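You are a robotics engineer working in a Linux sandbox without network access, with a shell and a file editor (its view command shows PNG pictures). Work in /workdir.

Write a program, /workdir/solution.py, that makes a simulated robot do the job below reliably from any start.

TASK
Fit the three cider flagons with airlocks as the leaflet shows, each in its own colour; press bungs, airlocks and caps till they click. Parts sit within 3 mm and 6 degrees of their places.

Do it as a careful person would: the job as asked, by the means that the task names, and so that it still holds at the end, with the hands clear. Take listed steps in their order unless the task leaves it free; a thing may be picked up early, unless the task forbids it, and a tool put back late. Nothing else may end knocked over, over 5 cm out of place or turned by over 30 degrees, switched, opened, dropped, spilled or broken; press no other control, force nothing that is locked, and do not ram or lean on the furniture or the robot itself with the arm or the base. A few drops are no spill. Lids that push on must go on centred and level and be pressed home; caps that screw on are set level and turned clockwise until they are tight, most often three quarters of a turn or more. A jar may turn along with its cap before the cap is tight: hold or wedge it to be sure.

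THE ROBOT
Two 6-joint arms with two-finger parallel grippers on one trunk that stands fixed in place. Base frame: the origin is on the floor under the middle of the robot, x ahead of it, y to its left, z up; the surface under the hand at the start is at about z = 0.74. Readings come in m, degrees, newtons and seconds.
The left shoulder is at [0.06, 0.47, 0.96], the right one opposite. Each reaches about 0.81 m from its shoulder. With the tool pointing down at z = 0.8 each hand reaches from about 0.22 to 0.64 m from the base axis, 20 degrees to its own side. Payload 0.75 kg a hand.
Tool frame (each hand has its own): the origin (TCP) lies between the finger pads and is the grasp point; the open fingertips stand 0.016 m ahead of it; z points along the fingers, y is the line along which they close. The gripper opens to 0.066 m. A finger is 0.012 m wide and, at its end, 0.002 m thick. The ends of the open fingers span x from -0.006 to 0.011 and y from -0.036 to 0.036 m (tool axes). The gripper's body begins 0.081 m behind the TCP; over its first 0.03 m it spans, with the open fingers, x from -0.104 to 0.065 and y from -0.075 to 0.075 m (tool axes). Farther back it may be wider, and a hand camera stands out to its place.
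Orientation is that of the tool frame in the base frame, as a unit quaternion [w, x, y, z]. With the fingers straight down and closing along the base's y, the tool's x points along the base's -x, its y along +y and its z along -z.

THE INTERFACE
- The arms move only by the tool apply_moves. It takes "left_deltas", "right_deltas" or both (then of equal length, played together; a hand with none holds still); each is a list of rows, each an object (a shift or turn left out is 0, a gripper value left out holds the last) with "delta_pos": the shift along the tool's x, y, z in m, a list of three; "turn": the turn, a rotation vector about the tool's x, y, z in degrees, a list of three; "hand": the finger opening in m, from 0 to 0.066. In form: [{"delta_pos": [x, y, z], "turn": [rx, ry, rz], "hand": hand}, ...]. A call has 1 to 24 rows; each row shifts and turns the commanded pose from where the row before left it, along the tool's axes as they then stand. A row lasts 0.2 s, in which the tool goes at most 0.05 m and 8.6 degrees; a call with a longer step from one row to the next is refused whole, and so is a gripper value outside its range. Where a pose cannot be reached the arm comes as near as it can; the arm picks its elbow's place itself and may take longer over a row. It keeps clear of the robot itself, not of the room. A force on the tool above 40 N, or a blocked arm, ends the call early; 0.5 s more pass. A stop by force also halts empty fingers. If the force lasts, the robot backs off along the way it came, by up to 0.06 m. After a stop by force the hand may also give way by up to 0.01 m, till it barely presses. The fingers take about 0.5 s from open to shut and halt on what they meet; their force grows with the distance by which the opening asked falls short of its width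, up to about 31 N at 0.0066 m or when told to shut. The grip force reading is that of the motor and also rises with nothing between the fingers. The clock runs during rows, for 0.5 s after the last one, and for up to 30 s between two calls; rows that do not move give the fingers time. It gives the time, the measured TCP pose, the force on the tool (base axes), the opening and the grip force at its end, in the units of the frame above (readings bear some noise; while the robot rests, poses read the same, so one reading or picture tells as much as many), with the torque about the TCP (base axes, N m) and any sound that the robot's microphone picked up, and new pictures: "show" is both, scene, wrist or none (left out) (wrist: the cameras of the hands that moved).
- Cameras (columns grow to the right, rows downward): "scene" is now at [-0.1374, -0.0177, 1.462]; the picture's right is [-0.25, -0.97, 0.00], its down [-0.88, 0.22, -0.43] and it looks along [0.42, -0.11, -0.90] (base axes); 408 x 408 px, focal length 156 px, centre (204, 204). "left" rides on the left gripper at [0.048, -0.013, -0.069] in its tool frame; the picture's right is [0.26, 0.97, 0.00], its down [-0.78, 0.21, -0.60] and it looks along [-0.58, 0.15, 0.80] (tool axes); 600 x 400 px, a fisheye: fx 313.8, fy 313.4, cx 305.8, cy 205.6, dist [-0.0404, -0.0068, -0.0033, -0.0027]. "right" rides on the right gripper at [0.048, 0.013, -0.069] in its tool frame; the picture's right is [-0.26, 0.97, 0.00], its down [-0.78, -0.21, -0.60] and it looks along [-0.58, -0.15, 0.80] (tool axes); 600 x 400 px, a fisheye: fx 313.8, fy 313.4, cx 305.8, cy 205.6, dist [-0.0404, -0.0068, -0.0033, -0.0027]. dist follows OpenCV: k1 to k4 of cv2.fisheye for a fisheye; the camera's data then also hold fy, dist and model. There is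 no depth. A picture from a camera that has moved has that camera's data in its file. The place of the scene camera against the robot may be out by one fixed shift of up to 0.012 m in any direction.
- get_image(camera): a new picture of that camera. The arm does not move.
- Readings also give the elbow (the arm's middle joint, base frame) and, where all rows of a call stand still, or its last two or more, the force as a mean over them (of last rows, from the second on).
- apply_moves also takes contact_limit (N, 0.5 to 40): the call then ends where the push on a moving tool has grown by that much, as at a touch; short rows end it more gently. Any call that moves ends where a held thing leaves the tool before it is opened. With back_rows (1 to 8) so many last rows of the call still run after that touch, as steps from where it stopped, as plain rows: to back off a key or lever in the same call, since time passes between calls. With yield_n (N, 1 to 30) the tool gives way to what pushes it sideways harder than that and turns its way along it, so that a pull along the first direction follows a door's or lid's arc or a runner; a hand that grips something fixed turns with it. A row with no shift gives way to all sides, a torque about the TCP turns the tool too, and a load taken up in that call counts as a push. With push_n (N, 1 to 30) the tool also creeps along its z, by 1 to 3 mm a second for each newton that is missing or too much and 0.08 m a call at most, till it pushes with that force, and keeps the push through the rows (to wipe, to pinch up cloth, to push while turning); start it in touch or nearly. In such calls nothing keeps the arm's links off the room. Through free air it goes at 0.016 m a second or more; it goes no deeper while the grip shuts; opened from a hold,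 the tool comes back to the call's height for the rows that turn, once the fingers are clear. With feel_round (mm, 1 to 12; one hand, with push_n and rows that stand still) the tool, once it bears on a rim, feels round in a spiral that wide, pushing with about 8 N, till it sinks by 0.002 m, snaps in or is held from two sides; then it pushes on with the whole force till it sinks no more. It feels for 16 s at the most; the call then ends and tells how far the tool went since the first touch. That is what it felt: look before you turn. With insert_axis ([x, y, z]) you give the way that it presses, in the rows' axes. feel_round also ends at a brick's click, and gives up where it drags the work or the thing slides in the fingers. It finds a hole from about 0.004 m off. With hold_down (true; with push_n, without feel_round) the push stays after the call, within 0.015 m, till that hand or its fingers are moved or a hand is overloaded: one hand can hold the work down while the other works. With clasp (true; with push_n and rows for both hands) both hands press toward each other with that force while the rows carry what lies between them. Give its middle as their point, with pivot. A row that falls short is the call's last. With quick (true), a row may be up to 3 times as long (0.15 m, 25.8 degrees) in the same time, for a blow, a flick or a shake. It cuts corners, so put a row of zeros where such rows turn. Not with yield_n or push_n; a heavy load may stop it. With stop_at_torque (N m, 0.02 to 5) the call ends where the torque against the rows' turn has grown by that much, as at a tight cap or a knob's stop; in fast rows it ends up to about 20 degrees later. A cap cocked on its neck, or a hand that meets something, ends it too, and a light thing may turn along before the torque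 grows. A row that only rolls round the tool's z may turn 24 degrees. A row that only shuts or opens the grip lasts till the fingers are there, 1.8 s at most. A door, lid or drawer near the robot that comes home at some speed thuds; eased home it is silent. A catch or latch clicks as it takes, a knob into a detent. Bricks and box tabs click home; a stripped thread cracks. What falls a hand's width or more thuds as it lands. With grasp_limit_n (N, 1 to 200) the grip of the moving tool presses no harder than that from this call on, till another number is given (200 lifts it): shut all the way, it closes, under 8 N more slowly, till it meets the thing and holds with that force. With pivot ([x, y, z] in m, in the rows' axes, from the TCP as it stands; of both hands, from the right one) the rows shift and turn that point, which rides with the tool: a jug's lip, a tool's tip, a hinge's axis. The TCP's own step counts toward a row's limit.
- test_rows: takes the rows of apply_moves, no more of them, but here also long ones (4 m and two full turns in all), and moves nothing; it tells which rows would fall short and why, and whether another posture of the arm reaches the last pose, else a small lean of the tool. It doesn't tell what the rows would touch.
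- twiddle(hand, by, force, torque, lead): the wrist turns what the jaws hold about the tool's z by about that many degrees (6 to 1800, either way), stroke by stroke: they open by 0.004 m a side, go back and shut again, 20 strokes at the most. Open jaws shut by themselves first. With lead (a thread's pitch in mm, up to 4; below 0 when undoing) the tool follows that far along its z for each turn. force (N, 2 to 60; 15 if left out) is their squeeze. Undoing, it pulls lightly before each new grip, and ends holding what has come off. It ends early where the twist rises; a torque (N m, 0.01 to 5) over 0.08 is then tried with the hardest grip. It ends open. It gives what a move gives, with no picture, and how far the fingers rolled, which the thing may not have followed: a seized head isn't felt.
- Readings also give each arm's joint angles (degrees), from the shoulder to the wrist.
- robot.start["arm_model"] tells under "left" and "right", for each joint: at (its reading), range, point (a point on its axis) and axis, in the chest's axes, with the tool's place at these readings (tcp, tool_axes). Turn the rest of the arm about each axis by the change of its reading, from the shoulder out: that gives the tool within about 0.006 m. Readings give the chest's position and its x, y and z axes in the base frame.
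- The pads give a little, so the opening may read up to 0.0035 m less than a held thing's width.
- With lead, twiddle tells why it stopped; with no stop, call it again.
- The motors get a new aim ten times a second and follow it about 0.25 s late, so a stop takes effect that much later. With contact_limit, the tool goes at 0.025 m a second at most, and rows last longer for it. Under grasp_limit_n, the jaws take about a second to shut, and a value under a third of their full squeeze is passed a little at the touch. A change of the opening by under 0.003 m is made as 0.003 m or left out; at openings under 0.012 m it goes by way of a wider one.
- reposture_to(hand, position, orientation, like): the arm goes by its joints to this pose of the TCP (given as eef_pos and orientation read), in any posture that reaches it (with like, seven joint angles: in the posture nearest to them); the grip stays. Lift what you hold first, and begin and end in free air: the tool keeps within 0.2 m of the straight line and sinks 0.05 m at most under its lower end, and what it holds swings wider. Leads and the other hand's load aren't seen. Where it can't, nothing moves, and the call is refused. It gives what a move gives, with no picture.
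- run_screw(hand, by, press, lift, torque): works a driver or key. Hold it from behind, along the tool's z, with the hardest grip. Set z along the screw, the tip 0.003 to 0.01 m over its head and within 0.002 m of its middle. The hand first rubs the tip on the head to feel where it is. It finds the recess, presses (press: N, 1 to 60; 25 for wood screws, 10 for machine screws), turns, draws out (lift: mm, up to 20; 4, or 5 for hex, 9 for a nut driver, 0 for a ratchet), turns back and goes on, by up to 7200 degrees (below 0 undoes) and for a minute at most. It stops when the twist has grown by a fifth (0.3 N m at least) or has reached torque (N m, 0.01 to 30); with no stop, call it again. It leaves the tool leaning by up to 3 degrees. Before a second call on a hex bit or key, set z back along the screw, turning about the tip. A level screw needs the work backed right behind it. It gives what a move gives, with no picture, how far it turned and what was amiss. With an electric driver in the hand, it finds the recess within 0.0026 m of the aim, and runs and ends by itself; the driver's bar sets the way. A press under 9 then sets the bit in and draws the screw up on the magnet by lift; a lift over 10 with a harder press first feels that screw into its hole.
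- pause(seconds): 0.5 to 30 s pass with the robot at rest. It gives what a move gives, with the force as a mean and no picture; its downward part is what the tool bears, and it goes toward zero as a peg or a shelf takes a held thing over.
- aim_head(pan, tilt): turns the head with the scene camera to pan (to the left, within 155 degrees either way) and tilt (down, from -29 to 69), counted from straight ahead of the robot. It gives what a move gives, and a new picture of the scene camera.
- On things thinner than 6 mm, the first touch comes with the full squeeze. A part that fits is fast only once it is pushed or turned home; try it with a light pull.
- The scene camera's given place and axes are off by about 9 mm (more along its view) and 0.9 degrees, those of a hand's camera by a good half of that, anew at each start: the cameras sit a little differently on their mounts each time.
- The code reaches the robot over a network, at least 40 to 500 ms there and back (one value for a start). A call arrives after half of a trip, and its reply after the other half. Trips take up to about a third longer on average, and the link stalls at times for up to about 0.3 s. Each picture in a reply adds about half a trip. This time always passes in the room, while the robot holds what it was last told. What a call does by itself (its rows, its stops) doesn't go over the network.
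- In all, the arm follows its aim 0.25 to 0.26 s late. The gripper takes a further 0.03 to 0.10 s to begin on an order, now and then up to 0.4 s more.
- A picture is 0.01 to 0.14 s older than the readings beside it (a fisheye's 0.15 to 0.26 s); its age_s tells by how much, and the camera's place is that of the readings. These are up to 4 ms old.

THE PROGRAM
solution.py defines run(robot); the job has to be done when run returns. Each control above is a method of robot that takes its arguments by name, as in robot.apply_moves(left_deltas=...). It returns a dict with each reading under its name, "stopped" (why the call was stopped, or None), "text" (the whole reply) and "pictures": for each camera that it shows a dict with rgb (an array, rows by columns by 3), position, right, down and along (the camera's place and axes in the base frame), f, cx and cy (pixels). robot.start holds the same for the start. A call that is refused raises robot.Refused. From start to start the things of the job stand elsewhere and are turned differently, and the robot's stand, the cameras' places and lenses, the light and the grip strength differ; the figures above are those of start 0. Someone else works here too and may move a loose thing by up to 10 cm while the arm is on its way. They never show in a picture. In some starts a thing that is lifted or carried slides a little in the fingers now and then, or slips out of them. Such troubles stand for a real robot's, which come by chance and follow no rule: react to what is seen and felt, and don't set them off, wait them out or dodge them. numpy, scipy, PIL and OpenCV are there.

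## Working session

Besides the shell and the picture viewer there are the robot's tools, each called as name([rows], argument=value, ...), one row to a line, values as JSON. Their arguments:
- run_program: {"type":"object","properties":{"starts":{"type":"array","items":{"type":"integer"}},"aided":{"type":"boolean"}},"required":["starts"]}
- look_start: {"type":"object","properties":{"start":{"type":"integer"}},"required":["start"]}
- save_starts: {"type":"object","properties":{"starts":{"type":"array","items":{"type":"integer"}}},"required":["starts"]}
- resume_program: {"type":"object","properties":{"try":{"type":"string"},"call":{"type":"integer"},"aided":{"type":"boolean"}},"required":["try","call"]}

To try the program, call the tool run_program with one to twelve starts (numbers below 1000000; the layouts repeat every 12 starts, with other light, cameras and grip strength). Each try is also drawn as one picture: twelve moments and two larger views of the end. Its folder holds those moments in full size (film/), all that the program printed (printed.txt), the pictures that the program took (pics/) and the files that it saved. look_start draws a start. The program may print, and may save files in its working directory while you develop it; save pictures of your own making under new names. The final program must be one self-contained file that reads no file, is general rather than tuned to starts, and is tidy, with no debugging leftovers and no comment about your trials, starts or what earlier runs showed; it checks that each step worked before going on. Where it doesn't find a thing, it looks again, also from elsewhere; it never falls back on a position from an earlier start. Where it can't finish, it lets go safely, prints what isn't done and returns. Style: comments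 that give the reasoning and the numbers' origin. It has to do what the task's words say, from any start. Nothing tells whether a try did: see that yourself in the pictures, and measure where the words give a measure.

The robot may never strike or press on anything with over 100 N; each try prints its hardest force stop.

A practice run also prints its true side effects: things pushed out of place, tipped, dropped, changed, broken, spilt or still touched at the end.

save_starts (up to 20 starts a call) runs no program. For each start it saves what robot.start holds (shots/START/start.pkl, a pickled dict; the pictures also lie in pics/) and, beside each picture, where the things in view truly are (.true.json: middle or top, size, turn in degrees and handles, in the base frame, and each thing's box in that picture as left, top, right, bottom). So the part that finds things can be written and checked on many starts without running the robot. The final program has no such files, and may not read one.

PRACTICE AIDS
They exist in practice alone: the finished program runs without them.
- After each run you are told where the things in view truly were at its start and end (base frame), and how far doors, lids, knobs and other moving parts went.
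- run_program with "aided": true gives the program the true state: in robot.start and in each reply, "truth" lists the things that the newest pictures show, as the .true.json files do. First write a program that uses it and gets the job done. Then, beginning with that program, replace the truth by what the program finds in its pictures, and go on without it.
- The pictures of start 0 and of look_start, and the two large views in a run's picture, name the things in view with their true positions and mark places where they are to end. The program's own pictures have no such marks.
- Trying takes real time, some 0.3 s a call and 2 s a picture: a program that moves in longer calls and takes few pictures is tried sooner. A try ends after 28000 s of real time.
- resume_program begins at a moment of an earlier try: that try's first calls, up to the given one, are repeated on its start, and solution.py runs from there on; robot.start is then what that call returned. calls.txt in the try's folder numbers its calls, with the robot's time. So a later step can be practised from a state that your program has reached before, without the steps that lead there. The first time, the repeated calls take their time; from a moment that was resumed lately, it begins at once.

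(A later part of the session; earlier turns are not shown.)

```bash
cd /workdir; ls; wc -l src/*.py dev/hook.py; cat dev/build.sh; cat dev/hook.py
```

```text
dev
log.txt
pics
runs
shots
solution.py
src
start0
v
   75 src/00_head.py
  189 src/10_arm.py
   93 src/20_shapes.py
  218 src/30_view.py
  246 src/40_find.py
  411 src/50_plan.py
  564 src/60_job.py
   78 dev/hook.py
 1874 total
cd /workdir; cat src/*.py > solution.py; [ "$1" = final ] || cat dev/hook.py >> solution.py; python -c "import solution" && wc -l solution.py


# ---- development hooks (not part of the final program)
import pickle, time, traceback, builtins
np.set_printoptions(precision=1, suppress=True, linewidth=220)
_LOG = open('log.txt', 'w'); _D = dict(looks=[], fits=[], calls=[]); _N = [0]; _T0 = time.time(); _J = []
def say(*a): builtins.print(_N[0], *a, file=_LOG, flush=True)
def print(*a): say('PRINT', *a)
_call = Link.call
def call(self, name, **k):
    r = _call(self, name, **k); _N[0] += 1
    _D['calls'].append({x: v for x, v in r.items() if x not in ('pictures', 'truth', 'text') and 'chest' not in x})
    if r.get('heard') or r['stopped'] or 'out of reach' in r['text']: say('  !!', r.get('heard'), str(r['stopped'])[:90], 'REACH' * ('out of reach' in r['text']))
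    return r
Link.call = call
_look = Arm.look
def look(self):
    v = _look(self); v.n = len(_D['looks']); v.truth = self.link.state.get('truth', [])
    _D['looks'].append(dict(call=_N[0], arm=self.name, q=v.q, width=v.width, truth=v.truth, cam={k: x for k, x in self.link.state['pictures'][self.name].items() if k != 'rgb'})); return v
Arm.look = look
def _true(v, name, near):
    kind = name.split()[-1]
    ts = [t for t in v.truth if t['name'].endswith(kind) and (kind == 'bell' or t['name'].startswith(name.split()[0]))]
    return min(ts, key=lambda t: norm(np.array(t['centre']) - near)) if ts else None
_measure = measure
def measure(view, body, prior, others=()):
    f = _measure(view, body, prior, others); nm = lambda p: [k for k, s in SOLIDS.items() if s is p.solid][0]
    pk = lambda b: ([(nm(p), p.paint, p.at) for p in b[0]], b[1], b[2]); who = __import__('sys')._getframe(1).f_code.co_name
    _D['fits'].append(dict(n=view.n, who=who, body=pk(body), prior=prior, others=[pk(b) for b in others], fit=tuple(f)))
    if who == '<listcomp>': who = 'see_loose'
    if who != '<genexpr>':
        name = str(body[0][0].paint) + ' ' + nm(body[0][0]); t = _true(view, 'flagon carrier' if 'flagon' in name else name, f.pos); e = ''
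        if t:
            c = np.array(t['centre'])
            if 'flagon' in name: c = np.r_[c[:2], MOUTH] + spin(2, t['yaw'] + 90) @ -body[0][1].at
            e = 'est-true %s ttilt %s' % ((f.pos - c) * 1000, t['tilt'])
        say('     v%d' % view.n, who, name, 'q %.2f n %d' % (f.quality, f.count), 'moved', (f.pos - body[1]) * 1000, '%.1f°' % angle(f.R[:, 2], body[2][:, 2]), e)
    return f
def _desc(s): return '%s lean %.0f roll %.0f cost %.1f q %s' % (s.arm.name, np.degrees(np.arctan2(-s.R[2, 0], -s.R[2, 2])), np.degrees(np.arcsin(s.R[2, 1])), s.cost, s.arm.solve(s.tcp, s.R).round().astype(int))
def _wrap(cls, name, text):
    fn = getattr(cls, name)
    def w(self, *a, **k):
        say(name, text(self, *a, **k), 'clock', (self.link.state['clock'])); return fn(self, *a, **k)
    setattr(cls, name, w)
_wrap(Job, 'take', lambda j, p, s: '%s %s' % (p.name, p.pos * 1000)); _wrap(Job, 'arrive', lambda j, s, w=None: _desc(s))
_wrap(Job, 'insert', lambda j, k: k); _wrap(Job, 'press_home', lambda j, p: p.name); _wrap(Job, 'swing', lambda j, *a: a)
_wrap(Job, 'put_down', lambda j, s=None: s and s.pos * 1000); _wrap(Job, 'prepare', lambda j, k: k); _wrap(Job, 'find_row', lambda j: '')
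_lu = Job.line_up
def line_up(self, k, row):
    r = _lu(self, k, row); say('   line_up off %.1f in %.1f' % (r[1] * 1000, (KINDS[self.part.kind].meets - r[2]) * 1000)); return r
Job.line_up = line_up
_go = Arm.go
def go(self, p, R):
    m = _go(self, p, R); say('       go%s z %.1f' % (len(np.reshape(p, (-1, 3))), (np.reshape(p, (-1, 3))[-1, 2] * 1000), 'miss', m * 1000, 'F', self.force); return m
Arm.go = go
_push = Arm.push
def push(self, f): _push(self, f); say('       push', self.pose()[0] * 1000, 'F', self.force)
Arm.push = push
_grip = Arm.grip
def grip(self, w, limit=200):
    r = _grip(self, w, limit)
    if w == 0: say('       grip %.1f' % (r * 1000), self.read('grasp_force'))
    return r
Arm.grip = grip
_init = Job.__init__
def init(self, robot): _init(self, robot); _J.append(self)
Job.__init__ = init
_survey = Job.survey
def survey(self):
    _survey(self); w = self.world
    say('row', w.row * 1000, bearing(w.axes[:, 0]), w.colours, [(b.xy[:2] * 1000, b.yaw) for b in w.fixtures[2:]], [np.degrees(a.error[:6]) for a in self.arms], [a.lens * 1000 for a in self.arms])
Job.survey = survey
_run = run
def run(robot):
    try: _run(robot)
    except Exception: say(traceback.format_exc()); builtins.print('CRASH')
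    finally:
        _D['cal'] = {a.name: (a.error, a.lens, a.lens_axes) for a in _J[0].arms}; say('real time', time.time() - _T0); pickle.dump(_D, open('d.pkl', 'wb'))
```

```bash
cd /workdir; cat src/60_job.py
```

```text
# ---------------------------------------------------------------- the job
# Postures from which a hand camera sees the table: turn toward the middle, distance from the
# shoulder, height, lean and twist of the hand. The first is also where an idle arm waits.
OUTLOOKS = ((-30, 0.32, 1.12, -10, 0), (15, 0.33, 1.12, -10, 0), (55, 0.36, 1.12, -10, -20), (45, 0.5, 1.08, 10, 0),
            (28, 0.5, 1.08, 0, 80), (15, 0.5, 1.08, 10, 0), (0, 0.46, 1.08, 0, -80), (-15, 0.5, 1.08, 10, 0))
HARD = 8.0      # a grip that costs more than this has under 5 mm of room
# The quality of a fit that is surely right, and of one that will do: glare and dull edges cost a
# right fit up to a third of its outline, while one on the wrong rims seldom keeps more than half.
SURE, FAIR = 0.68, 0.55


class Impasse(Exception):
    """The job can't go on."""


def outlook(arm, turn, radius, z, lean, twist):
    return arm.solve(np.r_[arm.shoulder[:2], z] + radius * heading(arm.side * turn), attitude(arm.side * (turn + twist), lean))


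def swing_to(a, b):
    """The shortest rotation that takes direction a to direction b."""
    return turn_by(unit(np.cross(a, b)) * np.radians(angle(a, b)))


class Job:
    def __init__(self, robot):
        self.link = Link(robot)
        self.arms = [Arm(self.link, name) for name in ('right', 'left')]
        self.world, self.grid = World(self.arms), Grid(0.004)
        self.arm = None                 # the arm that is out
        self.part = self.hold = None    # what it holds, and how
        self.stance = None              # where it has left free air
        self.row_at_start = None

    # ---- moving
    def travel(self, arm, goal):
        self.back_out()
        if self.arm not in (None, arm):
            self.travel(self.arm, outlook(self.arm, *OUTLOOKS[0]))
        self.arm = arm
        for _ in range(2):
            arm.sync()
            balls = hand_balls(arm.read('width'), self.part and self.part.kind, self.hold)
            path = route(arm, arm.q, goal, balls, self.world.blocks(self.part))
            if path is None:
                raise Setback('there is no free way')
            arm.follow(path)
            if np.abs(arm.q - goal).max() < 2.5:
                return
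            arm.adrift = True
        raise Setback('the arm did not get there')

    def arrive(self, stance, width=None):
        """Go to the outer end of a stance's way."""
        self.travel(stance.arm, stance.arm.solve(stance.tcp + stance.way[-1], stance.R))
        if width is not None:
            stance.arm.grip(width)
        self.stance = stance

    def back_out(self):
        """Leave by the way that the hand came."""
        stance, self.stance = self.stance, None
        if stance:
            places = stance.tcp + stance.way
            places = places[norm(places - stance.arm.pose()[0]).argmin() + 1:]
            path = stance.arm.solve(places, stance.R)
            path = path[np.isfinite(path).all(1)].clip(LOW, HIGH)
            if len(path):
                stance.arm.follow(path, 0.02)

    def move_stance(self, old, new, turn):
        """Keep the stance as it stood to a thing that is at new, not at old, and turned."""
        s = self.stance
        self.stance = s._replace(tcp=new + turn @ (s.tcp - old), R=turn @ s.R, way=s.way @ turn.T)
        return self.stance

    def let_go(self, width):
        """The arm is soft: it would spring through what it leans on, so its push is taken off first."""
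        self.arm.follow([self.arm.q])
        self.arm.grip(width)
        self.part = self.hold = None

    # ---- looking
    def survey(self):
        """Calibrate cameras and arms on what is on the table, then find all of it."""
        world, views = self.world, []
        for arm in sorted(self.arms, key=lambda a: abs(a.pose()[0][1])):
            arm.sync()
            arm.follow([outlook(arm, *OUTLOOKS[0])])
        for arm in self.arms:
            own = []
            for i, posture in enumerate(OUTLOOKS):
                arm.follow([outlook(arm, *posture)])
                own.append(arm.look())
                if i == 1:
                    arm.grip(0.03)
                    own.append(arm.look())
                    arm.grip(0.066)
            arm.follow([outlook(arm, *OUTLOOKS[0])])
            locate_camera(arm, own)
            views += own
        bearings = Bearings(self.arms)
        for view in views:
            for s in scan(view, dict.fromkeys(COLOURS, ('ring', 'bung', 'cap')), lambda p: 0.12 < p[0] < 0.9, slack=15):
                if s.score > 0.6:
                    bearings.add(view, s[:2], s.pos, TABLE + underside(s.kind, UP))
        if bearings.seen:
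            bearings.solve((30, 15, 8, 4, 2, 2), 1)
        for view in views:
            view.place()
        if not self.place_row(views):
            raise Impasse('the flagons are not to be seen')
        self.row_at_start = world.row, world.axes
        world.colours = read_stripes(views, [world.mouth(k) for k in range(3)])
        cells = self.grid.xy.reshape(-1, 2).T
        middle, yaw, score = find_stand(views, self.grid, beside(world.carrier(), *cells).reshape(self.grid.xy.shape[:2]) < 0.016)
        world.fixtures += [Block(middle, yaw, 0.03, 0.095, 0, TABLE + 0.026)] * (score > 0.5)
        bare, (foot, yaw, score) = find_table(views, self.grid)
        # The leaflet is a tent 0.42 m wide, 0.193 m deep and 0.265 m high.
        world.fixtures += [Block(foot + 0.0965 * heading(yaw)[:2], yaw, 0.0965, 0.21, 0, TABLE + 0.265, 0.0965 / 0.265)] * (score > 0.3)
        self.take_stock(views, False)
        covered = np.minimum.reduce([beside(b, *cells) for b in world.blocks()[2:]]).reshape(bare.shape) < 0.025
        top = cv2.morphologyEx(np.uint8((bare > 0.6) | covered), cv2.MORPH_CLOSE, np.ones((5, 5)))
        top = cv2.distanceTransform(top, cv2.DIST_L2, 3) * self.grid.cell
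        world.bare = lambda xy: top[self.grid.index(xy)] > 0.05
        self.search()

    def place_row(self, views):
        middle, yaw, score = find_mouths(views, self.grid)
        if score > 0.4:
            self.world.set_row(middle, yaw)
            found = max((measure(v, self.world.body(), doubt(3, [0.5, 0.5, 1.5])) for v in views), key=lambda f: f.count)
            self.world.set_row(found.pos, bearing(found.R[:, 0]))
        return score > 0.4

    def look_around(self, points):
        """Pictures of these points from all sides, then of the whole table."""
        postures = [p for point in points for p in self.world.vantages(point)]
        for arm, q in postures + [(arm, outlook(arm, *o)) for arm in self.arms for o in OUTLOOKS]:
            with contextlib.suppress(Setback):
                self.travel(arm, q)
                if self.part is None and arm.read('width') < 0.06:
                    arm.grip(0.066)
                yield arm.look()

    def find_row(self):
        views = []
        for view in self.look_around([self.world.row]):
            views.append(view)
            if len(views) > 1 and self.place_row(views):
                return
        raise Impasse('the flagons are not to be seen')

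    def take_stock(self, views, any_rest):
        """Place the parts that are missing, by what these pictures show that is not accounted for."""
        world, wanted = self.world, {}
        for part in world.parts:
            if part.flagon is None:
                wanted.setdefault(part.colour, set()).add(part.kind)
        solid = world.fixtures + [world.carrier()]

        def where(pos):
            return 0.12 < pos[0] < 0.9 and min(beside(b, *pos[:2, None])[0] for b in solid) > -0.005
        found = [s for v in views for s in scan(v, {c: sorted(k) for c, k in wanted.items()}, where, [world.body()], any_rest, 3)]
        for s, *_ in clusters(found):
            lost = [p for p in world.parts if (p.kind, p.colour) == s[:2] and p.pos is None]
            if lost and all(beside(p.block(), *s.pos[:2, None])[0] > 0.008 for p in world.loose()):
                lost[0].put(s.pos, s.axis)

    def search(self):
        """Look for missing parts: first where they were last, then everywhere."""
        def lost():
            return [p for p in self.world.parts if p.pos is None]
        if lost():
            for view in self.look_around([p.last for p in lost() if p.last is not None]):
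                self.take_stock([view], True)
                if not lost():
                    return
            raise Impasse('not to be found: ' + ', '.join(p.name for p in lost()))

    def see_loose(self, view, part):
        """A part near where it was last seen, as it lies to this camera."""
        others = [self.world.body(but=part)] + [p.body() for p in self.world.loose(part) if norm(p.pos - part.pos) < 0.08]
        body, lying = part.body(), abs(part.axis[2]) < 0.95
        found = measure(view, body, doubt([4, 4, 3], [1, 1, 6 if lying else 1]), others)
        if found.quality < SURE:
            near = scan(view, {part.colour: [part.kind]}, lambda p: norm(p - part.pos) < 0.13, others[:1], True, 3)
            starts = [(s.pos, frame_of(s.axis)) for s in near if all(norm(s.pos - p.pos) > 0.02 for p in self.world.loose(part))]
            found = finest([found] + [measure(view, (body[0], *start), doubt(4, 4), others) for start in starts + [found[:2]]])
        if found.quality < FAIR:
            part.lose()
            raise Setback('the %s is not where it was' % part.name)
        return found

    def see_row(self, view, k, but=None, known=None, others=()):
        """Flagon k as it stands to this camera; known is what a picture from close by has given."""
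        pieces, pos, R = self.world.body(k, but)
        fits = [measure(view, (pieces, known.pos, known.R), known.spread + doubt(1.0, 0.3), others)] if known else []
        if not known or fits[0].quality < SURE:
            fits.append(measure(view, (pieces, pos, R), doubt([4, 4, 3], [0.5, 0.5, 1]), others))
        found = finest(fits)
        if found.quality > SURE:
            self.world.set_row(found.pos, bearing(found.R[:, 0]), k)
        elif found.quality < FAIR and known:
            return known
        elif found.quality < FAIR:
            self.find_row()
            raise Setback('the flagons were not where they had been')
        return found

    def holding(self):
        """The pads give some 2 mm, and a bung 4 mm more."""
        return abs(self.arm.read('width') - self.hold.span + 2 * MM) < 0.15 * self.hold.span + 2 * MM

    def see_held(self, view, others=()):
        """Measure the hold: between the pads a part can slide, and turn about the closing line."""
        part, hold, tool = self.part, self.hold, view.tool
        if not self.holding():
            raise Setback('the %s is not in the fingers' % part.name)
        squash = min((view.width + 1.7 * MM) / hold.span, 1) if part.kind == 'bung' else 1
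        squash = tool @ np.diag([1, squash, 1]) @ tool.T
        pieces, R = pieces_of(part.kind, part.colour), tool @ hold.R.T
        pos, pad = view.tcp - R @ hold.tcp, view.tcp + tool @ [PAD, 0, TIP - 6 * MM]
        found = measure(view, (pieces, pos, squash @ R), doubt([2, 0.8, 2], [1.5, 4, 1.5], tool), others)
        for degrees in sorted(range(-72, 73, 12), key=abs):
            if found.quality < SURE:
                turn = turn_by(np.radians(degrees) * tool[:, 1])
                body = pieces, pad + turn @ (pos - pad), squash @ turn @ R
                found = finest([found, measure(view, body, doubt([5, 1, 5], [3, 6, 3], tool), others)])
        if found.quality < FAIR:
            raise Setback('the %s is not to be made out in the fingers' % part.name)
        R = turn_by(turn_of(np.linalg.solve(squash, found.R)))
        self.hold = Hold(R.T @ (view.tcp - found.pos), R.T @ tool, hold.span)
        return pieces, found.pos, found.R

    # ---- handling
    def take(self, part, stance):
        arm, old = stance.arm, (part.pos, part.axis)
        self.arrive(stance, opening(stance.hold.span))
        for i in (len(stance.way) - 1, 2):
            if i == 2:
                arm.go(stance.tcp + stance.way[:1:-1], stance.R)
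            view = arm.look()
            if i == 2 or view.shows(part.pos, 15):
                found = self.see_loose(view, part)
                axis = found.R[:, 2]
                part.put(found.pos, axis)
                if norm(found.pos - old[0]) > 0.012 or angle(axis, old[1]) > 15:
                    raise Setback('the %s has been moved' % part.name)
                stance, old = self.move_stance(old[0], found.pos, swing_to(old[1], part.axis)), (found.pos, part.axis)
        arm.settle(stance.tcp + stance.way[1], stance.R, 1.2 * MM)
        arm.settle(stance.tcp, stance.R, 1.2 * MM)
        # 20 N hold the soft parts without squashing them; the long airlock needs the full grip.
        arm.grip(0, 200 if part.kind == 'airlock' else 20)
        (tcp, tool), R = arm.pose(), frame_of(part.axis)
        centred = old[0] + tool[:, 1] * (tool[:, 1] @ (tcp - old[0]))
        self.part, self.hold = part, Hold(R.T @ (tcp - centred), R.T @ tool, stance.hold.span)
        if not self.holding():
            self.let_go(opening(stance.hold.span))
            raise Setback('the grip on the %s failed' % part.name)
        self.back_out()
        self.see_held(arm.look())

    def put_down(self, site=None):
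        """Set the held part on the table: at the given site, or else wherever it can go."""
        world, part, arm = self.world, self.part, self.arm
        if site:
            site = Site([arm], part.kind, [self.hold], site.pos, site.axis, world.blocks(part))
        if not site or not site.best():
            sites = [s for s in world.rest_sites(part, [self.hold], [arm], arm.pose()[0]) if s.best()]
            if not sites:
                raise Impasse('there is no place to put the %s down' % part.name)
            site = min(sites, key=lambda s: s.best().cost + 3 * (part.kind != 'airlock' and s.axis[2] < 0.5))
        stance = site.best()
        self.arrive(stance)
        # The table's height is known to some 2 mm here; the arm is soft enough for that.
        arm.go(stance.tcp + stance.way[:0:-1], stance.R)
        arm.go(stance.tcp, stance.R)
        part.put(site.pos, site.axis)
        self.let_go(opening(self.hold.span))
        self.back_out()

    def line_up(self, k, row):
        """Look at the held part and at flagon k, and move the stance so that their axes are one. Gives
        the flagon, how far the part's lower end was off its axis, and its height above home."""
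        part, stance, size = self.part, self.stance, KINDS[self.part.kind]
        view = self.arm.look()
        held = self.see_held(view, [self.world.body(k, part)])
        row = self.see_row(view, k, part, row, [held])
        R = swing_to(stance.R @ self.hold.R[2], row.R[:, 2]) @ stance.R
        self.stance = stance._replace(tcp=row.pos + (size.seat + size.release) * row.R[:, 2] + R @ self.hold.R.T @ self.hold.tcp, R=R)
        end = row.R.T @ (held[1] - underside(part.kind, UP) * held[2][:, 2] - row.pos)
        return row, norm(end[:2]), end[2] + underside(part.kind, UP) - size.seat

    def insert(self, k):
        """Lower the held part onto flagon k and let go of it there. False if this hold won't do."""
        part, arm, size = self.part, self.arm, KINDS[self.part.kind]
        planned = self.world.seat_site(part, k, [self.hold], [arm]).best()
        if planned is None:
            return False
        self.arrive(planned)
        clicks = self.link.clicks

        def above(height, shifts=0):
            if angle(self.hold.R[2], planned.hold.R[2]) > 12:
                self.stance = self.stance._replace(R=arm.pose()[1])
                raise Setback('the %s has turned in the fingers' % part.name)
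            return self.stance.tcp + (height - size.release) * UP + shifts, self.stance.R

        row, off, height = self.line_up(k, None)
        arm.go(*above(size.release, [w for w in planned.way[::-1] if w[2] >= size.meets - size.release + 0.011]))
        for _ in range(3):
            arm.settle(*above(size.meets + 5 * MM), 1.2 * MM)
            row, off, height = self.line_up(k, row)
            if off < 2.5 * MM:
                break
        # Bungs and stems have under 0.5 mm of play, less than the arm's scatter, and lead-ins of 3 mm in
        # all. The joints' friction keeps the arm from giving way to a lead-in, but a small circle frees them.
        circle = np.r_[1.2 * MM * heading(np.arange(0, 361, 60)), [np.zeros(3)]]
        for _ in range(6):
            if height > size.meets - 1.5 * MM:
                height = size.meets + 1.5 * MM
                arm.settle(*above(height), 0.7 * MM)
            while height > size.release and self.link.clicks == clicks:
                height = max(height - (3.5 * MM if height > size.meets - 11 * MM else 1), size.release)
                if arm.go(*above(height))[2] > 2 * MM and arm.go(*above(height, circle))[2] > 2 * MM:
                    break
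            if self.link.clicks == clicks:
                row, off, height = self.line_up(k, row)
            if self.link.clicks > clicks or (height < (size.meets + size.release) / 2 and off < 4 * MM):
                part.flagon, part.pos, part.axis = k, self.world.seat(k, part.kind), UP
                self.stance = self.stance._replace(tcp=arm.pose()[0], R=arm.pose()[1])
                self.let_go(opening(self.hold.span))
                self.back_out()
                part.clicked = self.link.clicks > clicks
                return True
            if height > size.meets - 1.5 * MM or off > 4 * MM:
                arm.go(arm.pose()[0] + (size.meets + 3 * MM - height) * UP, arm.pose()[1])
                height = size.meets
        raise Setback('the %s did not go in' % part.name)

    def see_fitted(self, view, part):
        """The flagon, and how far the part on it is from home and from upright."""
        row = self.see_row(view, part.flagon, part, others=[part.body()])
        pieces, home = pieces_of(part.kind, part.colour), row.pos + KINDS[part.kind].seat * row.R[:, 2]
        others = [(self.world.body(part.flagon, part)[0], row.pos, row.R)]
        found = measure(view, (pieces, home, row.R), doubt(1.5, 2), others)
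        if found.quality < SURE:
            wide = measure(view, (pieces, home + KINDS[part.kind].meets / 3 * UP, row.R), doubt([4, 4, 8], 12), others)
            found = wide if wide.quality > found.quality + 0.1 else found
        return row, found, row.R.T @ (found.pos - home), angle(found.R[:, 2], row.R[:, 2])

    def press_home(self, part):
        """Check a part that has been put on, and press it till it clicks if it is of that kind."""
        if part.kind not in PRESS or part.clicked:
            view = self.arm.look()
        else:
            stance = self.world.press_site(part).best()
            if stance is None:
                raise Impasse('the %s is out of reach for pressing' % part.name)
            self.arrive(stance, stance.hold.span)
            view = self.arm.look()
        seat = self.world.seat(part.flagon, part.kind)
        row, found, off, tilt = self.see_fitted(view, part)
        if found.quality < 0.4 and not part.clicked:
            part.lose()
            raise Setback('the %s is not on its flagon' % part.name)
        loose = part.kind in PRESS and not part.clicked
        if not part.clicked and (norm(off[:2]) > (5 if loose else 3.5) * MM or off[2] > (9 if loose else 5) * MM or tilt > (15 if loose else 8)):
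            part.flagon, part.pos, part.axis = None, found.pos, found.R[:, 2]
            raise Setback('the %s sits wrongly' % part.name)
        if loose:
            arm, clicks = self.arm, self.link.clicks
            stance = self.move_stance(seat, row.pos + KINDS[part.kind].seat * row.R[:, 2], np.eye(3))
            arm.go(stance.tcp + stance.way[:0:-1], stance.R)
            arm.settle(stance.tcp + (max(off[2], 0) + 4 * MM) * UP, stance.R, 1.2 * MM)
            arm.go(stance.tcp - MM * UP, stance.R)
            easy = arm.aim
            # Bungs click at about 20 N, caps at 8; the robot's own stop is at a reading of 40.
            for _ in range(16):
                if self.link.clicks > clicks or arm.force[2] > 31 or norm(arm.force[:2]) > 20:
                    break
                arm.push(-3.5 * UP)
            arm.play(arm.rows([easy], 0.01))
            self.back_out()
            part.clicked = self.link.clicks > clicks
            if not part.clicked:
                raise Setback('the %s did not click' % part.name)
        part.home = True

    def swing(self, end, pull):
        """Slide one end of the carrier by its board. It takes about 10 N; pulled at a neck, it would tip."""
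        world = self.world
        stance = world.handle(end, pull)
        if stance is None:
            raise Setback("the carrier's end is out of reach")
        arm, old = stance.arm, world.row
        self.arrive(stance, opening(stance.hold.span))
        arm.go(stance.tcp + stance.way[:0:-1], stance.R)
        arm.settle(stance.tcp, stance.R, 2 * MM)
        if abs(arm.grip(0) - BOARD) > 4 * MM:
            self.let_go(opening(stance.hold.span))
            self.find_row()
            raise Setback('the grip on the carrier failed')
        start, axes, done = arm.pose()[0], world.axes, 0.0
        try:
            for lead in np.arange(0.01, abs(pull) + 0.03, 0.01):
                there = world.swung(end, np.sign(pull) * lead)
                turn = there.axes @ axes.T
                arm.go(there.row + turn @ (stance.tcp - old), turn @ stance.R)
                done = (start - arm.pose()[0]) @ axes[:, 0]
                if abs(done) > abs(pull) - 0.005:
                    break
        finally:
            there = world.swung(end, done)
            self.move_stance(old, there.row, there.axes @ axes.T)
            self.stance = self.stance._replace(tcp=arm.pose()[0])
            world.row, world.axes = there.row, there.axes
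            self.let_go(opening(stance.hold.span))
        self.find_row()

    # ---- the order of things
    def persist(self, what, act, tries=8):
        """Repeat act till it says that it is done."""
        for _ in range(tries):
            try:
                if act():
                    return
            except Setback as why:
                print('%s: %s' % (what, why))
                self.recover()
        raise Impasse(what + ' failed')

    def recover(self):
        arm, part = self.arm, self.part
        if part and not self.holding():
            part.pos = np.r_[arm.pose()[0][:2], TABLE]
            part.lose()
            self.let_go(0.04 if self.stance else 0.066)
        with contextlib.suppress(Setback):
            self.back_out()

    def flagon_for(self, part):
        if part.colour in COLOURS:
            return self.world.colours.index(part.colour)
        taken = [p.flagon for p in self.world.parts if p.kind == part.kind]
        return next(k for k in (1, 0, 2) if k not in taken)

    def stage(self, part):
        """Move a part, before its turn, to where it will be easy to take."""
        def act():
            leg = None
            if self.part is None:
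                self.search()
                leg = self.world.plan(part, self.flagon_for(part), True)
                if leg is None:
                    return True
                self.take(part, leg.take)
            self.put_down(leg and leg.site)
            return True
        self.persist('moving the ' + part.name, act)

    def make_room(self, stuck):
        """Fetch parts that the hand can't get at, with the carrier slid forward for the while."""
        world = self.world
        for _ in range(3):
            swings, clear = world.swings_for(stuck)
            ahead = world
            for swing in swings:
                ahead = ahead.swung(*swing)
                world.kept += [world.carrier(), ahead.carrier()]
            for part in clear:
                self.stage(part)
            for swing in swings:
                self.persist('sliding the carrier', lambda: self.swing(*swing) or True, 3)
            for part in sorted(stuck, key=world.trouble):
                self.stage(part)
            stuck = [p for p in stuck if world.trouble(p) > HARD]
            if not stuck:
                break
            for part in [p for p in world.loose() if p not in stuck and norm(p.pos - stuck[0].pos) < 0.1]:
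                self.stage(part)
        self.restore()
        world.kept = []

    def restore(self):
        """Slide the carrier back to within 2 cm at both ends."""
        def act():
            world, (row, axes) = self.world, self.row_at_start
            out = {end: (row - world.row + end * END * (axes - world.axes)[:, 1]) @ axes[:, 0] for end in (-1, 1)}
            end = max(out, key=lambda e: abs(out[e]))
            if abs(out[end]) < 0.02:
                return True
            self.swing(end, -out[end])
        self.persist('putting the carrier back', act, 6)

    def prepare(self, kind):
        """Before the towers grow by this step, fetch what they would put out of reach."""
        world = self.world
        costs = {p: (world.trouble(p), world.trouble(p, kind)) for p in world.loose()}
        stuck = [p for p, (now, _) in costs.items() if now > HARD]
        if stuck:
            self.make_room(stuck)
        for part, (now, later) in costs.items():
            if part not in stuck and later > now + 4:
                self.stage(part)

    def mount(self, part):
        world, tried = self.world, 0

        def act():
            nonlocal tried
            if part.flagon is None:
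                k, leg = self.flagon_for(part), None
                if self.part is None:
                    self.search()
                    leg, tried = world.plan(part, k), 0
                    if leg is None:
                        return self.make_room([part])
                    self.take(part, leg.take)
                    if not leg.site.rise:
                        return self.put_down(leg.site)
                tried += 1
                if tried > 4 or not self.insert(k):
                    return self.put_down()
            self.press_home(part)
            return True
        self.persist('fitting the ' + part.name, act, 16)

    def work(self):
        self.survey()
        for kind in STEPS:
            self.prepare(kind)
            # The middle flagon comes first, while neither neighbour has grown.
            for k in (1, 0, 2):
                self.search()
                fitting = [p for p in self.world.loose() if p.kind == kind and self.flagon_for(p) == k]
                self.mount(min(fitting, key=lambda p: norm(p.pos - self.world.mouth(k))))

    def leave(self):
        """End with empty hands, clear of everything."""
        with contextlib.suppress(Setback, Impasse):
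            self.recover()
            if self.part:
                self.put_down()
        with contextlib.suppress(Setback, Impasse):
            if self.row_at_start:
                self.restore()
        with contextlib.suppress(Setback):
            if self.arm:
                self.travel(self.arm, outlook(self.arm, *OUTLOOKS[0]))


def run(robot):
    job = Job(robot)
    try:
        job.work()
    except (Impasse, Setback, robot.Refused) as why:
        print('stopped:', why)
    job.leave()
    undone = [p.name for p in job.world.parts if not p.home]
    print('not done: ' + ', '.join(undone) if undone else 'all three airlocks are fitted')
```

```bash
cd /workdir; cat src/00_head.py src/10_arm.py src/20_shapes.py
```

```text
import contextlib
import copy
import itertools
from collections import namedtuple

import cv2
import numpy as np
from scipy.spatial import ConvexHull
from scipy.spatial.transform import Rotation

MM = 0.001
UP = np.array([0.0, 0.0, 1.0])
TABLE = 0.74


def unit(v):
    return v / np.maximum(np.linalg.norm(v, axis=-1, keepdims=True), 1e-12)


def norm(v):
    return np.linalg.norm(v, axis=-1)


def ramp(x, zero, one):
    return np.clip((x - zero) / (one - zero), 0, 1)


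def wrap(deg):
    return (deg + 180.0) % 360.0 - 180.0


def spin(axis, deg):
    """Rotation(s) about the base axis 0, 1 or 2; deg may be an array."""
    a = np.radians(np.asarray(deg, float))
    i, j = (axis + 1) % 3, (axis + 2) % 3
    R = np.zeros(a.shape + (3, 3))
    R[..., axis, axis] = 1
    R[..., i, i] = R[..., j, j] = np.cos(a)
    R[..., j, i] = np.sin(a)
    R[..., i, j] = -np.sin(a)
    return R


def turn_by(rotvec):
    return Rotation.from_rotvec(rotvec).as_matrix()


def turn_of(R):
    return Rotation.from_matrix(R).as_rotvec()


def angle(a, b):
    return np.degrees(np.arccos(np.clip(np.sum(unit(a) * unit(b), -1), -1, 1)))


def heading(deg):
    return spin(2, deg)[..., 0]


def bearing(v):
    return np.degrees(np.arctan2(v[..., 1], v[..., 0]))


def frame_of(axis):
    """Any axes whose z is the given one."""
    z = unit(axis)
    x = unit(np.cross([0.0, 1.0, 0.0] if abs(z[1]) < 0.8 else [1.0, 0.0, 0.0], z))
    return np.column_stack([x, np.cross(z, x), z])


def attitude(yaw, lean):
    """Tool axes with a level closing line: fingers down, then leaning toward the heading yaw.
    With a positive lean the hand camera is on the under side."""
    return spin(2, yaw) @ spin(1, -np.asarray(lean, float)) @ np.diag([-1.0, 1.0, -1.0])


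# ---------------------------------------------------------------- the arms
# Link lengths as robot.start["arm_model"] gives them.
UPPER = np.array([0.06, 0.0, 0.3])
FORE, HAND = 0.3, 0.1997
LOW = np.array([-172, -100, 20, -172, 8, -173])
HIGH = np.array([172, 69.5, 170, 172, 123, 173])
# Degrees that each joint gives per N m, from pressing on the table.
GIVE = np.array([0.2, 0.22, 0.22, 0.48, 0.48, 0.48])


class Setback(Exception):
    """Something went otherwise than planned; the job goes on after a fresh look."""


def links(shoulder, q):
    """Elbow, wrist, TCP, tool axes and the six joint axes for joint angles q (..., 6)."""
    R1 = spin(2, q[..., 0])
    R2 = R1 @ spin(1, q[..., 1])
    R3 = R2 @ spin(1, q[..., 2] - 90)
    R4 = R3 @ spin(0, q[..., 3])
    R5 = R4 @ spin(1, q[..., 4])
    R6 = R5 @ spin(0, q[..., 5])
    elbow = shoulder + R2 @ UPPER
    wrist = elbow + FORE * R3[..., 0]
    axes = np.stack([R1[..., 2], R1[..., 1], R1[..., 1], R3[..., 0], R4[..., 1], R5[..., 0]], -2)
    return elbow, wrist, wrist + HAND * R6[..., 0], R6 @ spin(1, 90), axes


def joints_for(shoulder, p, R, flip=1):
    """Closed-form inverse of links, elbow up; NaN where the wrist is out of reach."""
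    w = p - HAND * R[..., 2] - shoulder
    d, upper = norm(w), norm(UPPER)
    crook = np.degrees(np.arctan2(UPPER[0], UPPER[2]))
    with np.errstate(invalid='ignore'):
        rise = np.arctan2(w[..., 2], norm(w[..., :2])) + np.arccos((upper**2 + d * d - FORE**2) / (2 * upper * d))
        bend = np.pi - np.arccos((upper**2 + FORE**2 - d * d) / (2 * upper * FORE))
    q1, q2, q3 = bearing(w), 90 - np.degrees(rise) - crook, np.degrees(bend) + crook
    M = np.swapaxes(spin(2, q1) @ spin(1, q2 + q3 - 90), -1, -2) @ R @ spin(1, -90)
    wrist = [np.arctan2(flip * M[..., 1, 0], -flip * M[..., 2, 0]), flip * np.arccos(np.clip(M[..., 0, 0], -1, 1)),
             np.arctan2(flip * M[..., 0, 1], flip * M[..., 0, 2])]
    return np.stack([q1, q2, q3] + [np.degrees(a) for a in wrist], -1)


class Arm:
    """One arm, steered by its joints: the rows are differences along a joint path."""

    def __init__(self, link, name):
        self.link, self.name = link, name
        self.side = 1 if name == 'right' else -1
        self.shoulder = np.array([0.06, -0.47 * self.side, 0.96])
        self.error = np.zeros(12)   # joint zeros (rad), then shift (m) and turn (rad) of the stand
        camera, (tcp, R) = link.state['pictures'][name], self.pose()
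        self.lens = R.T @ (camera['position'] - tcp)
        self.lens_axes = turn_by(turn_of(R.T @ np.column_stack([camera[k] for k in ('right', 'down', 'along')])))
        self.aim, self.adrift = self.q, True
        self.slack = np.zeros((2, 6))

    def read(self, what):
        return self.link.state[self.name + '_' + what]

    @property
    def q(self):
        """The joint readings (steps of 0.1 degrees), sharpened by the finer TCP reading."""
        a = self.read('joint angles')
        q = np.array([self.side * a[0], a[1], a[3], self.side * a[4], a[5], self.side * a[6]], float)
        J = self.jacobian(q)[:3]
        miss = np.array(self.read('eef_pos')) - links(self.shoulder, q)[2]
        return q + np.degrees(J.T @ np.linalg.solve(J @ J.T + 0.03**2 * np.eye(3), miss))

    def jacobian(self, q, point=None):
        elbow, wrist, tcp, _, axes = links(self.shoulder, q)
        centres = np.array([self.shoulder, self.shoulder, elbow, wrist, wrist, wrist])
        return np.vstack([np.cross(axes, (tcp if point is None else point) - centres).T, axes.T])

    def frame(self, q=None):
        """Elbow, wrist, TCP and tool axes where they truly are, by the calibration."""
        q = self.q if q is None else q
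        elbow, wrist, tcp, R, _ = links(np.zeros(3), q + np.degrees(self.error[:6]))
        B, at = turn_by(self.error[9:]), self.shoulder + self.error[6:9]
        return elbow @ B.T + at, wrist @ B.T + at, tcp @ B.T + at, B @ R

    def pose(self, q=None):
        return self.frame(q)[2:]

    def solve(self, p, R, flip=1):
        B, at = turn_by(self.error[9:]), self.shoulder + self.error[6:9]
        return joints_for(np.zeros(3), (p - at) @ B, B.T @ R, flip) - np.degrees(self.error[:6])

    def lag(self, q):
        """Reading minus aim at rest, after a joint has gone forward (row 0) or back (row 1).
        Friction holds each joint within this band; the shoulder's widens with the reach."""
        reach = norm(links(self.shoulder, q)[1][:2] - self.shoulder[:2])
        return np.array([[-0.15, 0.1, -0.15, -0.15, -0.05, -0.2],
                         [0.15, 0.8 + 3.6 * reach, 0.75, 0.15, 0.5, 0.2]]) + self.slack

    def rows(self, path, stride=0.04):
        rows = []
        for goal in path:
            start = self.aim
            tcp, R = links(self.shoulder, np.linspace(start, goal, 9))[2:4]
            swing = np.degrees(norm(turn_of(np.swapaxes(R[:-1], 1, 2) @ R[1:]))).max()
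            count = int(8 * max(norm(np.diff(tcp, axis=0)).max() / stride, swing / 7.5,
                                np.abs(goal - start).max() / 8 / 9)) + 1
            tcp, R = links(self.shoulder, np.linspace(start, goal, count + 1))[2:4]
            for i in range(count):
                rows.append({'delta_pos': (R[i].T @ (tcp[i + 1] - tcp[i])).tolist(),
                             'turn': np.degrees(turn_of(R[i].T @ R[i + 1])).tolist()})
            self.aim = np.array(goal, float)
        return rows

    def play(self, rows, **options):
        """The rows, 24 to a call. Whatever cuts a call short also resets the commanded pose."""
        for i in range(0, len(rows), 24):
            reply = self.link.call('apply_moves', **{self.name + '_deltas': rows[i:i + 24]}, **options)
            if reply['stopped'] or 'out of reach' in reply['text']:
                self.aim, self.adrift = self.q, True
            if reply['stopped']:
                raise Setback(reply['stopped'])
        return reply

    def sync(self):
        """Rows are relative. In free air, one absolute move to where the arm is makes its aim known."""
        if self.adrift:
            q = self.q - self.lag(self.q).mean(0)
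            tcp, R = links(self.shoulder, q)[2:4]
            x, y, z, w = Rotation.from_matrix(R).as_quat().tolist()
            like = [self.side * q[0], q[1], 0, q[2], self.side * q[3], q[4], self.side * q[5]]
            with contextlib.suppress(self.link.robot.Refused):
                self.link.call('reposture_to', hand=self.name, position=tcp.tolist(), orientation=[w, x, y, z],
                               like=[float(a) for a in like])
                self.aim, self.adrift = q, False

    def follow(self, path, stride=0.04):
        """Go through these joint readings. A moving joint's aim leads by its friction; a joint
        that is to stay is aimed at the middle of its band, where the aim's jitter can't stir it."""
        at, aims = self.q, []
        for goal in path:
            band = self.lag(goal)
            way = np.where(np.abs(goal - at) > 0.05, np.sign(goal - at), 0)
            aims.append(goal - band.mean(0) - way * (band[0] - band[1]) / 2)
            at = np.where(way != 0, goal, at)
        self.play(self.rows(aims, stride) + [{}])
        miss = self.q - at
        if not self.adrift and np.abs(miss).max() < 1:
            self.slack += 0.15 * miss * np.array([way > 0, way < 0])

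    def go(self, places, R):
        """Take the TCP slowly through these places; gives by how much it misses the last."""
        path = self.solve(np.reshape(places, (-1, 3)), R)
        if not ((path >= LOW) & (path <= HIGH)).all():
            raise Setback('a place is out of reach')
        self.follow(path, 0.02)
        return self.pose()[0] - np.reshape(places, (-1, 3))[-1]

    def settle(self, places, R, within=0.8 * MM):
        """Each move ends some tenths of a millimetre off by chance, so the last is made again if need be."""
        miss = self.go(places, R)
        for _ in range(4):
            if norm(miss) > within:
                miss = self.go(np.reshape(places, (-1, 3))[-1], R)
        return miss

    def push(self, force):
        """Add this force (N) at the TCP, by moving each joint's aim as far as its torque bends it."""
        self.play(self.rows([self.aim + GIVE * (self.jacobian(self.q)[:3].T @ force)]) + [{}, {}])

    @property
    def force(self):
        return np.array(self.link.state.get(self.name + '_mean force', self.read('ft_force')))

    def grip(self, width, limit=200):
        self.play([{'hand': float(width)}, {}], grasp_limit_n=limit)
        return self.read('width')

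    def look(self):
        return View(self, self.play([{}], show='wrist')['pictures'][self.name])


class Link:
    """The robot, with its newest readings and the number of clicks heard."""

    def __init__(self, robot):
        self.robot, self.state, self.clicks = robot, robot.start, 0

    def call(self, name, **arguments):
        self.state = getattr(self.robot, name)(**arguments)
        self.clicks += any(word in str(self.state.get('heard')) for word in ('snap', 'click', 'pop'))
        return self.state


# ---------------------------------------------------------------- shapes
class Solid:
    """A body of revolution about z, from its outline: (radius, height) in mm, counter-clockwise.
    creases lists the corners that show as a line even where both of their faces are in view;
    cuts lists those where only the model ends."""

    def __init__(self, outline, creases=(), cuts=()):
        self.corners, self.creases, self.cuts = np.array(outline, float) * MM, creases, cuts
        self.ends = np.roll(self.corners, -1, 0)
        self.normals = unit((self.ends - self.corners)[:, ::-1] * [1, -1])
        self.faces = np.flatnonzero(self.corners[:, 0] + self.ends[:, 0] > 0)

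    def cast(self, eye, rays):
        """How far each unit ray from the eye goes till it meets the solid, and on which face."""
        a, b = self.corners[self.faces], self.ends[self.faces]
        flat = a[:, 1] == b[:, 1]
        dz = rays[:, 2:] + 1e-12
        dd, ed, ee = (rays[:, :2] ** 2).sum(1)[:, None], rays[:, :2] @ eye[:2, None], eye[:2] @ eye[:2]
        t = (a[:, 1] - eye[2]) / dz
        rr = ee + 2 * t * ed + t * t * dd
        far = np.where(flat & (t > 0) & ((rr - a[:, 0] ** 2) * (rr - b[:, 0] ** 2) <= 0), t, np.inf)
        slope = (b[:, 0] - a[:, 0]) / (b[:, 1] - a[:, 1] + flat)
        r = a[:, 0] + slope * (eye[2] - a[:, 1])
        A, B = dd - (slope * dz) ** 2 + 1e-15, ed - r * slope * dz
        square = B * B - A * (ee - r * r)
        for sign in (-1, 1):
            t = (sign * np.sqrt(np.abs(square)) - B) / A
            z = eye[2] + t * dz
            far = np.where(~flat & (square > 0) & (t > 0) & (t < far) & ((z - a[:, 1]) * (z - b[:, 1]) <= 0), t, far)
        return far.min(1), self.faces[far.argmin(1)]

    def outline(self, eye, step):
        """Points a step apart on the lines that the eye could see: rims, creases and the flanks'
        horizons. Gives the points, their tangents, their normals and whether they bound the body."""
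        away, toward = max(norm(eye[:2]), 1e-6), np.arctan2(eye[1], eye[0])
        rows = []
        for i in np.flatnonzero(self.corners[:, 0] > 0):
            (r, z), before, after = self.corners[i], self.normals[i - 1], self.normals[i]
            count = int(np.clip(2 * np.pi * r / step, 10, 72))
            phi = (np.arange(count) + 0.5) * 2 * np.pi / count
            one, two = (n[0] * (away * np.cos(phi) - r) + n[1] * (eye[2] - z) > 0 for n in (before, after))
            rim = (one != two) & (before[0] * after[1] > before[1] * after[0])
            keep = (rim & (i not in self.cuts)) | (one & two & (i in self.creases))
            rows.append(np.c_[phi, np.tile([r, z, 0, 0, 1, *unit(before + after)], (count, 1)), rim][keep])
        for a, b, n in zip(self.corners, self.ends, self.normals):
            cosine = (a[0] - n[1] * (eye[2] - a[1]) / n[0]) / away if n[0] > 0 else 1
            count = int(min(norm(b - a) / step + 0.5, 20)) * (abs(cosine) < 1)
            rows += [[[sign * np.arccos(cosine), *(a + (b - a) * (k + 0.5) / count), *unit(b - a), 0, *n, 1]]
                     for sign in (-1, 1) for k in range(count)]
        phi, r, z, out, up, around, n_out, n_up, bound = np.concatenate(rows).T
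        c, s = np.cos(phi + toward), np.sin(phi + toward)
        return (np.c_[r * c, r * s, z], np.c_[out * c - around * s, out * s + around * c, up],
                np.c_[n_out * c, n_out * s, n_up], bound > 0)


# The parts about their middles, as they stand on the flagon, and the flagon about its mouth.
# All were measured in hand-camera pictures.
SOLIDS = {
    'ring': Solid([(19.5, -4.5), (21, -6), (28, -6), (28, 6), (21, 6), (19.5, 4.5)], (3, 5)),
    'bung': Solid([(4.7, -13), (10.5, -13), (12, -11.5), (12, 1), (18, 1), (18, 13), (6.2, 13), (4.7, 11.5)], (5, 7)),
    'airlock': Solid([(0, -35), (2.8, -35), (4.3, -33.5), (4.3, -17), (8, -17), (8, -11), (17, -5), (17, 1),
                      (5, 1), (5, 31), (0, 31)], (6, 7)),
    'chamber': Solid([(14.6, 1), (17, 1), (17, 35), (14.6, 35)], (2,)),
    'bell': Solid([(0, 19.5), (9.3, 19.5), (9.3, -21.5), (11, -21.5), (11, 19.5), (9, 21.5), (0, 21.5)], (4, 5)),
    'cap': Solid([(0, 9.5), (17.5, 9.5), (17.5, -11.5), (20.7, -11.5), (20.7, 9.5), (19.2, 11.5), (0, 11.5)], (5,)),
    'flagon': Solid([(0, -100), (45.3, -100), (45.3, -62), (44.5, -53), (37.8, -43), (30, -35), (18, -29),
                     (18, 0), (13.9, 0), (12.4, -1.5), (12.4, -45), (0, -45)], (7, 9), (1,))}
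COLOURS = ('red', 'green', 'purple')
MOUTH, PITCH = TABLE + 0.14, 0.11

# A piece is a solid with its paint, at a place in the axes of the rigid body that it is part of.
# One without paint only hides others.
Piece = namedtuple('Piece', 'solid paint at')


def pieces_of(kind, colour, at=np.zeros(3)):
    return [Piece(SOLIDS[kind], colour, at)] + [Piece(SOLIDS['chamber'], 'clear', at)] * (kind == 'airlock')


# A finger as cross-sections (z, x from, x to, y from, y to) in mm of the tool frame, with y counted
# outward from the pad; taken from its outline in the hand camera.
FINGER = np.array([[16, -2.5, 7.3, 0, 1.9], [-15, -14, 13.5, 3, 15.4], [-30, -20, 18, 4.5, 22],
                   [-55, -35, 24, 7, 33], [-75, -35, 15, 0, 33]]) * MM


def section(row):
    z, x0, x1, y0, y1 = row
    return [[x, y, z] for x in (x0, x1) for y in (y0, y1)]


FINGER_PLANES = [ConvexHull(section(a) + section(b)).equations for a, b in zip(FINGER, FINGER[1:])]
```

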